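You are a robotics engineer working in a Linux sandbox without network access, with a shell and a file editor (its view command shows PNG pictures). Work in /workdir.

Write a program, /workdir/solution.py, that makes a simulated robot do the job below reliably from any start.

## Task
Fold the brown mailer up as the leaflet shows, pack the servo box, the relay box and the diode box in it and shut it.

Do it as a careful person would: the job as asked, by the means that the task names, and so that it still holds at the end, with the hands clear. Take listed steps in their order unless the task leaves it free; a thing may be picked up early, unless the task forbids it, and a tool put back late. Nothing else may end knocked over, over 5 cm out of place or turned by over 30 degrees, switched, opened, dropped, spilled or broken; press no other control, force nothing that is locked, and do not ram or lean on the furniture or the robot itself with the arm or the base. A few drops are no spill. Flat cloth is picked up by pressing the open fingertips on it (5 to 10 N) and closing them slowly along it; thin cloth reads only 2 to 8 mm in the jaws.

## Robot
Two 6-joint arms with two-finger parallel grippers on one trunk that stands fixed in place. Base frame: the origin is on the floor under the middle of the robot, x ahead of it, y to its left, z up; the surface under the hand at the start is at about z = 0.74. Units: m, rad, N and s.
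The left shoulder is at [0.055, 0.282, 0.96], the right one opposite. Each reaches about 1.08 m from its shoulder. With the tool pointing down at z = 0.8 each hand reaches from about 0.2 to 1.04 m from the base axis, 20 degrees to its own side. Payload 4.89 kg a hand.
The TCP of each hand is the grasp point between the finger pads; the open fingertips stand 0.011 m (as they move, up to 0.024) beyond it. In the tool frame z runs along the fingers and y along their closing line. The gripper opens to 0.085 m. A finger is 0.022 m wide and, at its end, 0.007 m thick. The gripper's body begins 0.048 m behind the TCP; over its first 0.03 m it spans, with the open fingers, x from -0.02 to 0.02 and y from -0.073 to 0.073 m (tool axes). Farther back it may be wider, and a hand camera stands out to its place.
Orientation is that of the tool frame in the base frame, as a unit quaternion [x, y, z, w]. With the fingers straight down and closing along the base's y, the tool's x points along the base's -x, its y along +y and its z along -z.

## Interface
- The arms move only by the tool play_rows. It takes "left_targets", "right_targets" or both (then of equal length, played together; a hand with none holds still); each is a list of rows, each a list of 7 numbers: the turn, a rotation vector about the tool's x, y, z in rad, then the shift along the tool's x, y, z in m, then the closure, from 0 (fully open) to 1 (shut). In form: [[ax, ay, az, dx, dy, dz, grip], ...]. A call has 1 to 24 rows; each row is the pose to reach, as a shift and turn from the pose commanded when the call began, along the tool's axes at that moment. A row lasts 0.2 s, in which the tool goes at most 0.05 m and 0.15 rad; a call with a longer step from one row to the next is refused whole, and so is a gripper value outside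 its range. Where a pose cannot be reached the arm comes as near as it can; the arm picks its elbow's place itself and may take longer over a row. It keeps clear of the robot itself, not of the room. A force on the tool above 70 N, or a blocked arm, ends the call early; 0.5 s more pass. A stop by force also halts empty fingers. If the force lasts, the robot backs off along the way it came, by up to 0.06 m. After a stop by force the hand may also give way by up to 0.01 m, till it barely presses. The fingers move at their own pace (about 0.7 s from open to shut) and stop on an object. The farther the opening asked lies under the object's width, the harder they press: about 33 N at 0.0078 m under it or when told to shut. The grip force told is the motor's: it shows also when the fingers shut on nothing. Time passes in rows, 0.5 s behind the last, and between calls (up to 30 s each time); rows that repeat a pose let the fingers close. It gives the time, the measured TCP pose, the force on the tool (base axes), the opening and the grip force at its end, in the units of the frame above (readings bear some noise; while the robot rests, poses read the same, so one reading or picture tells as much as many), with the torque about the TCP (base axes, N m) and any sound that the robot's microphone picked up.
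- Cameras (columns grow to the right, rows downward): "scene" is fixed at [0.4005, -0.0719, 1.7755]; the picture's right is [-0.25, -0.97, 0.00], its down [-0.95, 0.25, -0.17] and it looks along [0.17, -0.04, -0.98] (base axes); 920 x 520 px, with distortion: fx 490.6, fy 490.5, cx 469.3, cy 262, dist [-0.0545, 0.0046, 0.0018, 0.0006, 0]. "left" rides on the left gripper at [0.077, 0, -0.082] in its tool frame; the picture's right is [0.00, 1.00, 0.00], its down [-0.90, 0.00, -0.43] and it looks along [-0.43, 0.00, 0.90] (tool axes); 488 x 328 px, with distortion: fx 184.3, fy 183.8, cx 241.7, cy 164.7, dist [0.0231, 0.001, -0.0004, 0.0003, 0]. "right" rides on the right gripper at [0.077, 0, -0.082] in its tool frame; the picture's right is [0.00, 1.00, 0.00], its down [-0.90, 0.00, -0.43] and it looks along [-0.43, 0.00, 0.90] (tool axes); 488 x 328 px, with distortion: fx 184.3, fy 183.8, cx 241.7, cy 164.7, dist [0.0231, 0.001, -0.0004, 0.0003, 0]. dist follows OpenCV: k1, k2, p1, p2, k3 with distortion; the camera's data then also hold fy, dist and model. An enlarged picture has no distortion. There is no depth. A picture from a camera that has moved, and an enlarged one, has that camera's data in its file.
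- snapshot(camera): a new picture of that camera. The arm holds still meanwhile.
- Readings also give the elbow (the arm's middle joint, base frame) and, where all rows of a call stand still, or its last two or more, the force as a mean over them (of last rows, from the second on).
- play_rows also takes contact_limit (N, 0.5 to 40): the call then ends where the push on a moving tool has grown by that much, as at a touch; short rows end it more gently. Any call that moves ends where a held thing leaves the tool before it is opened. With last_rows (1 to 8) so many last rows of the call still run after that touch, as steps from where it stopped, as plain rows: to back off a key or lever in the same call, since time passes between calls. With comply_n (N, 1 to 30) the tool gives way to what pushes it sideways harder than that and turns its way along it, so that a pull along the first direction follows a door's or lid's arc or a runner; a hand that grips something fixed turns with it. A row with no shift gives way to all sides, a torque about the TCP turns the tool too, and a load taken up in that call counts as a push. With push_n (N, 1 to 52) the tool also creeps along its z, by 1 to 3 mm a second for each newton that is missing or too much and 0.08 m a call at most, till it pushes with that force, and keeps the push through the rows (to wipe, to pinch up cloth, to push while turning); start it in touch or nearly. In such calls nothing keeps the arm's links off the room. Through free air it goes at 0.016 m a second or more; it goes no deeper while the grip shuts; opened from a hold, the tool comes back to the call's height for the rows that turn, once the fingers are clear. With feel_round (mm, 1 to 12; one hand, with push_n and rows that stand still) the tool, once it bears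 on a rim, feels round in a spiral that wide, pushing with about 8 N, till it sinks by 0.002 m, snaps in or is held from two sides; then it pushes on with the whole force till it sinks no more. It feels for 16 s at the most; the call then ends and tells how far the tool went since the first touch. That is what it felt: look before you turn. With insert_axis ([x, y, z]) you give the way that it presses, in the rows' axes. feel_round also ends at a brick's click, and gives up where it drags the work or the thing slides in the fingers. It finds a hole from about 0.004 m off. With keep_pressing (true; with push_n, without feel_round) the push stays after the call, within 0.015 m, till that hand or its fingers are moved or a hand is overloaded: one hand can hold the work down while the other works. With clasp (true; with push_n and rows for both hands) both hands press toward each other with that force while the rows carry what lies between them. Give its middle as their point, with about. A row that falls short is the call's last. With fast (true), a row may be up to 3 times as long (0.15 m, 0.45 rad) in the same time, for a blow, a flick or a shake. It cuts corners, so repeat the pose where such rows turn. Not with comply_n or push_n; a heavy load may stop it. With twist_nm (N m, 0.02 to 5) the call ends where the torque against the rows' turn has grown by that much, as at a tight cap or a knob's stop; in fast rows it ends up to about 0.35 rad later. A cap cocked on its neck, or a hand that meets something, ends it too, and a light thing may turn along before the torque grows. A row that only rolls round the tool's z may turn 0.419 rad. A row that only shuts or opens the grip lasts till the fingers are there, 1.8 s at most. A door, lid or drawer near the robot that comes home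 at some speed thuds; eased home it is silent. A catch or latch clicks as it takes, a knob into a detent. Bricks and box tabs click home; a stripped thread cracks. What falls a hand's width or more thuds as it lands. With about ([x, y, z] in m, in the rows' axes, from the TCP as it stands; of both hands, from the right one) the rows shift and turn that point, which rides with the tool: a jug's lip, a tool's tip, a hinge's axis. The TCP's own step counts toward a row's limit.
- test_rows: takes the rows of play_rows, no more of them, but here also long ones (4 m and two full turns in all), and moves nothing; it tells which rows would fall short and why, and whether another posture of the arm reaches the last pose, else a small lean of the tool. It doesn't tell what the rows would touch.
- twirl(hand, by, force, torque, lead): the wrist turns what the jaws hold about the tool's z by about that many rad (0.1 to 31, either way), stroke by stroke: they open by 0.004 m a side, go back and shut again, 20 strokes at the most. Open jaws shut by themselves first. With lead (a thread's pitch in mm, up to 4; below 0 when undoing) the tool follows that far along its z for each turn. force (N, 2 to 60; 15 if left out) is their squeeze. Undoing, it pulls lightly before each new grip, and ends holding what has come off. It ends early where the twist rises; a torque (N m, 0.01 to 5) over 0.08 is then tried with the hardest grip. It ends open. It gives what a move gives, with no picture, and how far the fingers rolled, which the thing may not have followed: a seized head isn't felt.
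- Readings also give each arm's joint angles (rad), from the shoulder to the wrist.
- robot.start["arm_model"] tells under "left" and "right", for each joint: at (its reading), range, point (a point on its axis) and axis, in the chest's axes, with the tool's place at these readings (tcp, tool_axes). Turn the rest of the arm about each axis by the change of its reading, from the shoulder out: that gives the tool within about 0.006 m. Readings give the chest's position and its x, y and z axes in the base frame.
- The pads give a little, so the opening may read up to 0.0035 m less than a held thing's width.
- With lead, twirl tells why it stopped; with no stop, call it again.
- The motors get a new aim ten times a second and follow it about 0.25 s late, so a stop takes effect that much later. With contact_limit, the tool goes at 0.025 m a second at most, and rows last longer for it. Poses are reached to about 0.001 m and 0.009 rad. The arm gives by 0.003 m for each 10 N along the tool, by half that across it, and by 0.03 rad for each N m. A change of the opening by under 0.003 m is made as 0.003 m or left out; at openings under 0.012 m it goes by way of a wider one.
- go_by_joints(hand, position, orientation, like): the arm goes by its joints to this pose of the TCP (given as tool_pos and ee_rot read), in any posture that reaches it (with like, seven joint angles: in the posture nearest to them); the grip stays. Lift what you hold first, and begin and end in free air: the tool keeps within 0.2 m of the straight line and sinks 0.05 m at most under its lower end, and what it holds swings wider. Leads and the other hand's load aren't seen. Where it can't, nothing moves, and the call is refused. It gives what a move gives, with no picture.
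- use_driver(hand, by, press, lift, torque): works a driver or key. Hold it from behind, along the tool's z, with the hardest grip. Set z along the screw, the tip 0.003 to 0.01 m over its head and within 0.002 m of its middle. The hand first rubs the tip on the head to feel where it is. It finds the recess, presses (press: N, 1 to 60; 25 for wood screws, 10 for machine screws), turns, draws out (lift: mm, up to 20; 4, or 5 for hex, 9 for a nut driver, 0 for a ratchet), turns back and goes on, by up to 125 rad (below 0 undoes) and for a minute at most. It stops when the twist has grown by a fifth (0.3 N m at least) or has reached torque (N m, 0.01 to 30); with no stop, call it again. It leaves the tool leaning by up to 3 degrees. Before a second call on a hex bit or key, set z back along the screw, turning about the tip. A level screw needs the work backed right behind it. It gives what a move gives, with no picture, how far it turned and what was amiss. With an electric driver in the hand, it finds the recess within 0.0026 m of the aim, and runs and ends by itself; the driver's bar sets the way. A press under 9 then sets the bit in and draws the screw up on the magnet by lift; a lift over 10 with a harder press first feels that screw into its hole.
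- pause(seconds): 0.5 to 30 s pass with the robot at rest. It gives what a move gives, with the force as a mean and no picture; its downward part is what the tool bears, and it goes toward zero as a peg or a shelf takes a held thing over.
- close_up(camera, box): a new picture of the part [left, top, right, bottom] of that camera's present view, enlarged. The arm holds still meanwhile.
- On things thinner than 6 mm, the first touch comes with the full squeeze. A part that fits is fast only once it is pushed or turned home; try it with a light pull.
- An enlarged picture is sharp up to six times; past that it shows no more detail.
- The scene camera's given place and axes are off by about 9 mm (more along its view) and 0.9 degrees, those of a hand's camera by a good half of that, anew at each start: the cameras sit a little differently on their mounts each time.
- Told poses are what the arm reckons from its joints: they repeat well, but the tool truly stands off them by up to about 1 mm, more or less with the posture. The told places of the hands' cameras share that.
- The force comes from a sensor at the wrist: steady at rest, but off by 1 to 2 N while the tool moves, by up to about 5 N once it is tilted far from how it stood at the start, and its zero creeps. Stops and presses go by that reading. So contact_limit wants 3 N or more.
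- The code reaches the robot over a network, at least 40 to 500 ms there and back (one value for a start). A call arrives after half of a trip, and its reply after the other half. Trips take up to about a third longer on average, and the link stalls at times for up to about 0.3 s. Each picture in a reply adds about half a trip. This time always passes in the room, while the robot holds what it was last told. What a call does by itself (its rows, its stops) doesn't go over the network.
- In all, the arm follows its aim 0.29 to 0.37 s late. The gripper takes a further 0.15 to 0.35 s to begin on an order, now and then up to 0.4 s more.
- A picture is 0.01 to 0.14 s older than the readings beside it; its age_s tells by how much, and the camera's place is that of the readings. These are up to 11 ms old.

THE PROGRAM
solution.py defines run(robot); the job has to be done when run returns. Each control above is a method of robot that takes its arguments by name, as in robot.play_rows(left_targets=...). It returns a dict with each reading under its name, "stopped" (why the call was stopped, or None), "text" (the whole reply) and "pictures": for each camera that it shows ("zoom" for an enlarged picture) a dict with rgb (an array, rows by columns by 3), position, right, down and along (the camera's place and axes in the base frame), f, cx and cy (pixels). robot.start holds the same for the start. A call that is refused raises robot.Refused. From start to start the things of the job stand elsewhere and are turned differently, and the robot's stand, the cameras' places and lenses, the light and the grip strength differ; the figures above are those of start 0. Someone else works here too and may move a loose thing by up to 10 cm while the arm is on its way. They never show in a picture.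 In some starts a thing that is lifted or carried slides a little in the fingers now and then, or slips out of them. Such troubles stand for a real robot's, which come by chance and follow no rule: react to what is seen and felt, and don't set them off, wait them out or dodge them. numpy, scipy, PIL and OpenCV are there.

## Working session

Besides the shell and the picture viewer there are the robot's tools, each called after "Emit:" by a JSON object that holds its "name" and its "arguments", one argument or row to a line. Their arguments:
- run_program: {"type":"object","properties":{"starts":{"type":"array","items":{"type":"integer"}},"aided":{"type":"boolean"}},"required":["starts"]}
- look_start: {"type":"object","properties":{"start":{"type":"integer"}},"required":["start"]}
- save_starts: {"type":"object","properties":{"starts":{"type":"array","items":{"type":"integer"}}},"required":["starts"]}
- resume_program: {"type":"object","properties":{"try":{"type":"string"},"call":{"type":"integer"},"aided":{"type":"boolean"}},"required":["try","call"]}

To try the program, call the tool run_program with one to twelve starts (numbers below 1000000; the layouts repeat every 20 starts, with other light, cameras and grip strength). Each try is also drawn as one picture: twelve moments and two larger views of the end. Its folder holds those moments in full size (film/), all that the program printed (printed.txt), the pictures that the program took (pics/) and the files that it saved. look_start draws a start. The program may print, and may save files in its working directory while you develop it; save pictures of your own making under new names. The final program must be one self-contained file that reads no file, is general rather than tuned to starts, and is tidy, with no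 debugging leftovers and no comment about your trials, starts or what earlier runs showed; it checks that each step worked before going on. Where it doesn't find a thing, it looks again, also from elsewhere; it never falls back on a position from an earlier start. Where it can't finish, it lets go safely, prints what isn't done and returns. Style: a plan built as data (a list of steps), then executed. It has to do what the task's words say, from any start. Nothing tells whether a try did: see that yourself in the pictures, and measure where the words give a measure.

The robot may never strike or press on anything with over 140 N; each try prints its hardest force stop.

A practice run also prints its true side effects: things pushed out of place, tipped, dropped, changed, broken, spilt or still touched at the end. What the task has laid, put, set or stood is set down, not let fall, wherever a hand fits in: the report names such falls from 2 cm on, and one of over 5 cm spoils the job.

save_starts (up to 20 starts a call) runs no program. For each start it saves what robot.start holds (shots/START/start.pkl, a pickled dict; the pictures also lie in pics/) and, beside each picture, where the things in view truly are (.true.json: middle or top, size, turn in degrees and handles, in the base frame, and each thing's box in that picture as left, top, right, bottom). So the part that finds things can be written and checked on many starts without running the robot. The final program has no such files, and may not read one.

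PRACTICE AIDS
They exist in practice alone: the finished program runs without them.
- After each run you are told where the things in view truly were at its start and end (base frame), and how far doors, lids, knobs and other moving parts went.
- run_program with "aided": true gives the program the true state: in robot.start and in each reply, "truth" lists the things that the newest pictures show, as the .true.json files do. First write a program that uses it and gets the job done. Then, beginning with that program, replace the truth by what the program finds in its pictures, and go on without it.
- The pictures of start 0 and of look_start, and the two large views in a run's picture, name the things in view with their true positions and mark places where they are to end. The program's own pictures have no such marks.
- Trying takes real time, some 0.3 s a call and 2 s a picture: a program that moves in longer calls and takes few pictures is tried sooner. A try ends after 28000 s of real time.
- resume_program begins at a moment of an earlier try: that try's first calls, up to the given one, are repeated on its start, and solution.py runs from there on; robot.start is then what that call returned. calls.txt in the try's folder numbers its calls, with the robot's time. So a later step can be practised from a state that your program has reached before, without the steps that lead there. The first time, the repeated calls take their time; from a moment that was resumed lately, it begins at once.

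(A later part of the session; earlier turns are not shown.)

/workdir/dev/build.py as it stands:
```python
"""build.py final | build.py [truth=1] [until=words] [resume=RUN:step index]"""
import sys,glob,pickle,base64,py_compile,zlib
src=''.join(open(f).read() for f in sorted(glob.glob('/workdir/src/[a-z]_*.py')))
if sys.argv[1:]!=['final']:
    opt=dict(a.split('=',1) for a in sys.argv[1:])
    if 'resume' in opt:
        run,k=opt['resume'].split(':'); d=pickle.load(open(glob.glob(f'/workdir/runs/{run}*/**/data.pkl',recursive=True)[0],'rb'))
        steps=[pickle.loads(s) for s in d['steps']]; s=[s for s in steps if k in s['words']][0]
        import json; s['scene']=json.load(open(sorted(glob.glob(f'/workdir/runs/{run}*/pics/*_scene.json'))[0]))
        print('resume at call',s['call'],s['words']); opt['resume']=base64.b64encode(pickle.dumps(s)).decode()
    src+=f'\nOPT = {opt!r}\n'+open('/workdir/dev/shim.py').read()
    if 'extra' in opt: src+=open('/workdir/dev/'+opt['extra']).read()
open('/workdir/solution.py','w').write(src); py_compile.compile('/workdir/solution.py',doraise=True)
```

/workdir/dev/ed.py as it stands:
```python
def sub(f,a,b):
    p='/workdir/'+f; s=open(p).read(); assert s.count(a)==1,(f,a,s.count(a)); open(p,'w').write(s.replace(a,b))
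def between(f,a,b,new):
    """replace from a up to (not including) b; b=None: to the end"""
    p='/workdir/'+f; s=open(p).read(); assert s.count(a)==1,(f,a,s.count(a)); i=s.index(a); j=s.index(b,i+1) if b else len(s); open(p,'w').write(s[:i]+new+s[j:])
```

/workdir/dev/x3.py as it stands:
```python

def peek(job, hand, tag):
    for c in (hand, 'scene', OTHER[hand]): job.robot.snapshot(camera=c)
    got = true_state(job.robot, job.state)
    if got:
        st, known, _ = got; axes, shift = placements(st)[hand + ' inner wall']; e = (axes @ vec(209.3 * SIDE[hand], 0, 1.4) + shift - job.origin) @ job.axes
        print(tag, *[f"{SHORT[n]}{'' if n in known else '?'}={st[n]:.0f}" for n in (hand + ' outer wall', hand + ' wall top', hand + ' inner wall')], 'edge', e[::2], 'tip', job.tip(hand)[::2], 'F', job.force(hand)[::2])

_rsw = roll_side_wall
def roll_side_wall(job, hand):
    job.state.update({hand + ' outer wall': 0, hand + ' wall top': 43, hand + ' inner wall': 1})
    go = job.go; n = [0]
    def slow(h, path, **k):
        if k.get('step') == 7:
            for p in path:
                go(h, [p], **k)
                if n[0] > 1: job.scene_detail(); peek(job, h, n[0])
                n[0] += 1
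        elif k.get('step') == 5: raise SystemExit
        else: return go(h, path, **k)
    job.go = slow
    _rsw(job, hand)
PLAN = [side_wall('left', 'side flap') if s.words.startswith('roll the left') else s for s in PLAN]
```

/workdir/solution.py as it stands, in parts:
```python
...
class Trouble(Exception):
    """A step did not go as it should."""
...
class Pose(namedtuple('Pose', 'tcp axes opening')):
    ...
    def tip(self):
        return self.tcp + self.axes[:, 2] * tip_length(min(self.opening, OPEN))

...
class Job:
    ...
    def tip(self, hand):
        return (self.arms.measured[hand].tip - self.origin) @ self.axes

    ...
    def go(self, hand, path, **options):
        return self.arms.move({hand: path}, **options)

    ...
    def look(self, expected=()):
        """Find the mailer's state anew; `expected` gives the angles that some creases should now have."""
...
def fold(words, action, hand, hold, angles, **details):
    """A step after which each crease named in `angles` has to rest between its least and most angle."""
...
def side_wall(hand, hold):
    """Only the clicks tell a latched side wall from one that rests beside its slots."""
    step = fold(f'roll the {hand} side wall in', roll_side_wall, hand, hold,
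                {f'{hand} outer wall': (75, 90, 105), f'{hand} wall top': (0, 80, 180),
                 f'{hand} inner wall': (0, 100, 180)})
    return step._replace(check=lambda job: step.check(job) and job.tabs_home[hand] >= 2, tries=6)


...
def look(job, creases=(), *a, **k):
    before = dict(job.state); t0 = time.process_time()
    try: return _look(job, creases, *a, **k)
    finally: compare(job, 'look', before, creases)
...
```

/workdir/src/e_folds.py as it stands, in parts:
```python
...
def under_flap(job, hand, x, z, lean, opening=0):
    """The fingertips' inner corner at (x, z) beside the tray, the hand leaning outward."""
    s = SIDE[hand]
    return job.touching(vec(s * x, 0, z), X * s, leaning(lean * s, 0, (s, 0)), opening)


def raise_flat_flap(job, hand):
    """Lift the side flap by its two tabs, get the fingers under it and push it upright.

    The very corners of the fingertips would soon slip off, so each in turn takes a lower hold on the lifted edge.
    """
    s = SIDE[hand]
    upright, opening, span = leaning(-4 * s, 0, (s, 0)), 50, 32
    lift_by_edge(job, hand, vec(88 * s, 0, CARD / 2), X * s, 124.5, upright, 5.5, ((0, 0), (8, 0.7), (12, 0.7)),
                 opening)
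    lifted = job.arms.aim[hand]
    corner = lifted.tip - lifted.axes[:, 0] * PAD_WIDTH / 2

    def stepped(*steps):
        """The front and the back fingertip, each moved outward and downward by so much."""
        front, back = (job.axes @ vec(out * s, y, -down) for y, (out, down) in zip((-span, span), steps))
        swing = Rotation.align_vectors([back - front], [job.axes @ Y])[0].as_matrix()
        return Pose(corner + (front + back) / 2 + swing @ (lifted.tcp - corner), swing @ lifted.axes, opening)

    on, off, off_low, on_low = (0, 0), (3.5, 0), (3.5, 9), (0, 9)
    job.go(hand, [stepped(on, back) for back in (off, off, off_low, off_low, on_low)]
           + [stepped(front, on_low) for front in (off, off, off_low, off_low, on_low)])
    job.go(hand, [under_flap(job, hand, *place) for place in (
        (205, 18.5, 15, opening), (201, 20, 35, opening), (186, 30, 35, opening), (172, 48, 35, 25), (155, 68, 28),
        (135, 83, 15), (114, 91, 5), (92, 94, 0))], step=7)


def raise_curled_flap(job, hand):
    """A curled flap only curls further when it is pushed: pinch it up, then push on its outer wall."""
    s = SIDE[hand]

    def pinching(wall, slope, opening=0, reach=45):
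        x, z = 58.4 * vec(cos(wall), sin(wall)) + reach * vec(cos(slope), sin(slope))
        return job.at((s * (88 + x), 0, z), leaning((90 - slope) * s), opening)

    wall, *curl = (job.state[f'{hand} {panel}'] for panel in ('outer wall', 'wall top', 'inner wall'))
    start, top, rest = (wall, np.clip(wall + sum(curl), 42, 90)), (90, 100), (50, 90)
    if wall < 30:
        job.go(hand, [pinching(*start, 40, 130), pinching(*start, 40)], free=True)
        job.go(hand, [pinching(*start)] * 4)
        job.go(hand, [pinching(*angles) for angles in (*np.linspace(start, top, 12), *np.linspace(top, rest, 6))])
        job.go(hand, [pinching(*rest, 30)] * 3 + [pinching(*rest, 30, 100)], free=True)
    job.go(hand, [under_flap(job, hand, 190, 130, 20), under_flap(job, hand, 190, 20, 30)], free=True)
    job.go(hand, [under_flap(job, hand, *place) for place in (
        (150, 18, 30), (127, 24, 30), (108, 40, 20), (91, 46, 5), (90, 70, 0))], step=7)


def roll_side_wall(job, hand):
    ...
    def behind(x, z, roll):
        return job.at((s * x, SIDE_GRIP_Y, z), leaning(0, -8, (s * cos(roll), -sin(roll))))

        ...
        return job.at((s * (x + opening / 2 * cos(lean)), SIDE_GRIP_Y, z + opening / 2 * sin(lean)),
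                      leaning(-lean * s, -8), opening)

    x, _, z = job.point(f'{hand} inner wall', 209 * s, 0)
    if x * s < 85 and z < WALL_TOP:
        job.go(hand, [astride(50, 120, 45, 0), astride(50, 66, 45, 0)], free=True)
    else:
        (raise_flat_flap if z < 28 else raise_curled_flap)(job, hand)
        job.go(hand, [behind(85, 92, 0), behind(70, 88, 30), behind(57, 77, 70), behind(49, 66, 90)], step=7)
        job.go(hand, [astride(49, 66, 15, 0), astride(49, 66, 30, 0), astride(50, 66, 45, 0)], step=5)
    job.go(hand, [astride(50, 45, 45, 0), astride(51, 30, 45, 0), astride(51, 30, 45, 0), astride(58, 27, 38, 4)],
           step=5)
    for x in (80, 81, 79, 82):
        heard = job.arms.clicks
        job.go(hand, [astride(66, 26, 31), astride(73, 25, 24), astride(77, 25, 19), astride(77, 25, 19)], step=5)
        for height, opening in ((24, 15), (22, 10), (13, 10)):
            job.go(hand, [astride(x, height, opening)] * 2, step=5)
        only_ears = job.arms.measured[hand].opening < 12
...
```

View /workdir/v/m.png

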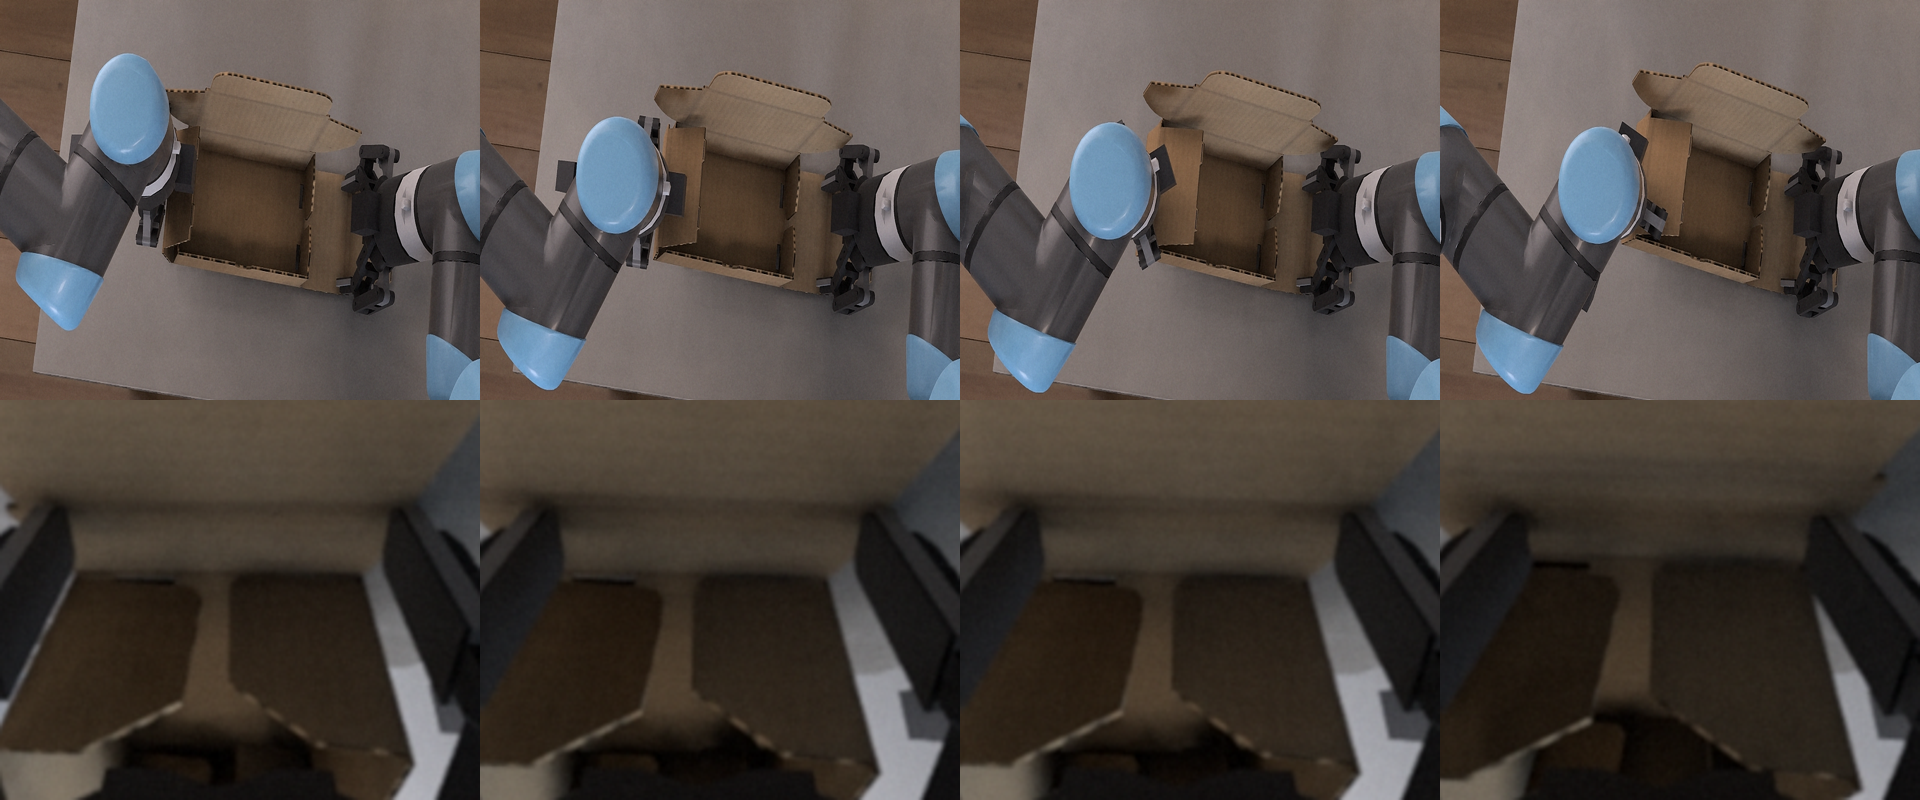

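```bash
cd /workdir && python3 - <<'E'
import sys; sys.path.insert(0,'dev')
from ed import *
f='src/e_folds.py'
sub(f,"(135, 83, 15), (114, 91, 5), (92, 94, 0))], step=7)","(135, 84, 15), (114, 94, 5), (94, 101, 0))], step=7)")
between(f,"    job.go(hand, [under_flap(job, hand, 190, 130, 20)","def roll_side_wall",'''    job.go(hand, [under_flap(job, hand, 165, 145, 10), under_flap(job, hand, 165, 66, 10)], free=True)
    job.go(hand, [under_flap(job, hand, 125, 68, 10), under_flap(job, hand, 94, 77, 0)], step=7)


''')
sub(f,"pinch it up, then push on its outer wall.","pinch it up first, then push just above its fold.")
sub(f,'''        job.go(hand, [behind(85, 92, 0), behind(70, 88, 30), behind(57, 77, 70), behind(49, 66, 90)], step=7)
''','''        rise = job.tip(hand)[2] - 66
        if job.go(hand, [behind(85, 66 + rise, 0), behind(68, 66 + 0.8 * rise, 30), behind(56, 66 + 0.35 * rise, 70),
                         behind(49, 66, 90)], step=7, contact_limit=15):
            raise Trouble('the side flap does not roll over')
''')
sub('dev/x3.py',"    job.go = slow\n","")
E
python3 dev/build.py x=1 "resume=052_start33:roll the left" "until=crease the tuck flap"; cat >> solution.py <<'E'

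_rsw = roll_side_wall
def _first(job, hand, done=[]):
    if not done: done.append(1); job.look({f'{hand} outer wall': 90, f'{hand} wall top': 80, f'{hand} inner wall': 100})
    _rsw(job, hand)
roll_side_wall = _first
PLAN = [side_wall('left', 'side flap')._replace(tries=2) if s.words.startswith('roll the left') else s for s in PLAN]
E
```

```text
resume at call 214 roll the left side wall in
```

Emit:
{"name": "resume_program", "arguments": {
  "try": "052_start33",
  "call": 233,
  "aided": true
}}

```text
start 33: the program ran to its end; ended at 527 s after 51 calls; force stops 0; side effects: mailer left side is still touched; mailer left roll is still touched; picture: runs/062_start33/film.png
truly, at the start (base frame, m): brown mailer middle [0.629, -0.019, 0.741], turned 64.0 degrees; servo box middle [0.608, 0.172, 0.75], turned -138.0 degrees; brown mailer inside top [0.625, -0.018, 0.743], turned 64.0 degrees; relay box middle [0.642, -0.252, 0.75], turned 63.0 degrees; diode box middle [0.747, -0.285, 0.75], turned 119.0 degrees; brown mailer right lid wing middle [0.524, 0.141, 0.741], turned to 0.0 degrees (shut 90.0, open 0.0); brown mailer right back ear middle [0.603, 0.114, 0.741], turned to 0.0 degrees (shut 90.0, open 0.0); brown mailer right inner wall middle [0.709, 0.144, 0.741], turned to 0.0 degrees (shut 90.0, open 0.0); brown mailer right wall top middle [0.695, 0.115, 0.741], turned to 0.0 degrees (shut 90.0, open 0.0); brown mailer lid middle [0.481, 0.053, 0.741], turned to -0.0 degrees (shut 90.0, open 0.0); brown mailer right outer wall middle [0.68, 0.086, 0.741], turned to -0.0 degrees (shut 90.0, open 0.0); brown mailer tuck flap middle [0.411, 0.087, 0.741], turned to -0.0 degrees (shut 90.0, open 0.0); brown mailer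 back wall middle [0.554, 0.017, 0.741], turned to -0.0 degrees (shut 90.0, open 0.0); brown mailer left front ear middle [0.654, -0.153, 0.741], turned to -0.0 degrees (shut 90.0, open 0.0); brown mailer right front ear middle [0.75, 0.042, 0.741], turned to -0.0 degrees (shut 90.0, open 0.0); brown mailer left inner wall middle [0.548, -0.182, 0.741], turned to 0.0 degrees (shut 90.0, open 0.0)
truly, at the end (base frame, m): brown mailer middle [0.458, -0.031, 0.741], turned -89.0 degrees; servo box middle [0.498, -0.576, 0.75], turned -89.0 degrees; brown mailer inside top [0.462, -0.031, 0.743], turned -89.0 degrees; diode box middle [0.416, -0.503, 0.75], turned 90.0 degrees; brown mailer left wall top middle [0.457, 0.053, 0.8], turned to 81.4 degrees (shut 90.0, open 0.0); brown mailer left outer wall middle [0.457, 0.057, 0.771], turned to 90.4 degrees (shut 90.0, open 0.0); brown mailer left inner wall middle [0.457, 0.05, 0.772], turned to 97.8 degrees (shut 90.0, open 0.0); brown mailer left lid wing middle [0.512, 0.067, 0.853], turned to 0.5 degrees (shut 90.0, open 0.0); brown mailer front wall middle [0.404, -0.032, 0.77], turned to 90.6 degrees (shut 90.0, open 0.0); brown mailer lid middle [0.513, -0.031, 0.852], turned to 0.8 degrees (shut 90.0, open 0.0); brown mailer back wall middle [0.512, -0.031, 0.771], turned to 88.9 degrees (shut 90.0, open 0.0); brown mailer right lid wing middle [0.514, -0.129, 0.853], turned to 0.1 degrees (shut 90.0, open 0.0); brown mailer right wall top middle [0.458, -0.117, 0.8], turned to 81.2 degrees (shut 90.0, open 0.0); brown mailer tuck flap middle [0.513, -0.031, 0.93], turned to 1.2 degrees (shut 90.0, open 0.0); brown mailer right front ear middle [0.428, -0.117, 0.769], turned to 89.5 degrees (shut 90.0, open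 0.0); brown mailer right outer wall middle [0.459, -0.12, 0.771], turned to 89.6 degrees (shut 90.0, open 0.0)
truly, parts that move: brown mailer right lid wing turns from 90 (shut) to 0 (open) degrees: 0 at the start, 0 to 0.1 on the way, 0.1 at the end; brown mailer right back ear turns from 90 (shut) to 0 (open) degrees: 0 at the start, 0 to 90 on the way, 89.5 at the end; brown mailer right inner wall turns from 90 (shut) to 0 (open) degrees: 0 at the start, 0 to 100.9 on the way, 98 at the end; brown mailer right wall top turns from 90 (shut) to 0 (open) degrees: 0 at the start, -0.8 to 98 on the way, 81.2 at the end; brown mailer lid turns from 90 (shut) to 0 (open) degrees: -0 at the start, -0 to 0.9 on the way, 0.8 at the end; brown mailer right outer wall turns from 90 (shut) to 0 (open) degrees: -0 at the start, -0.1 to 90.4 on the way, 89.6 at the end; brown mailer tuck flap turns from 90 (shut) to 0 (open) degrees: -0 at the start, -0 to 1.3 on the way, 1.2 at the end; brown mailer back wall turns from 90 (shut) to 0 (open) degrees: -0 at the start, -0 to 90.4 on the way, 88.9 at the end
 t 526
(458.0,-31.2,-89.4) FW=91 BW=89 LFE=90 LBE=90 LOW=90 LWT=81 LIW=98 RFE=86 RBE=86 ROW=89 RWT=81
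```

```bash
cd /workdir && cp -r src src_bak_1200 && python3 dev/build.py x=1
```

```text
(no output)
```

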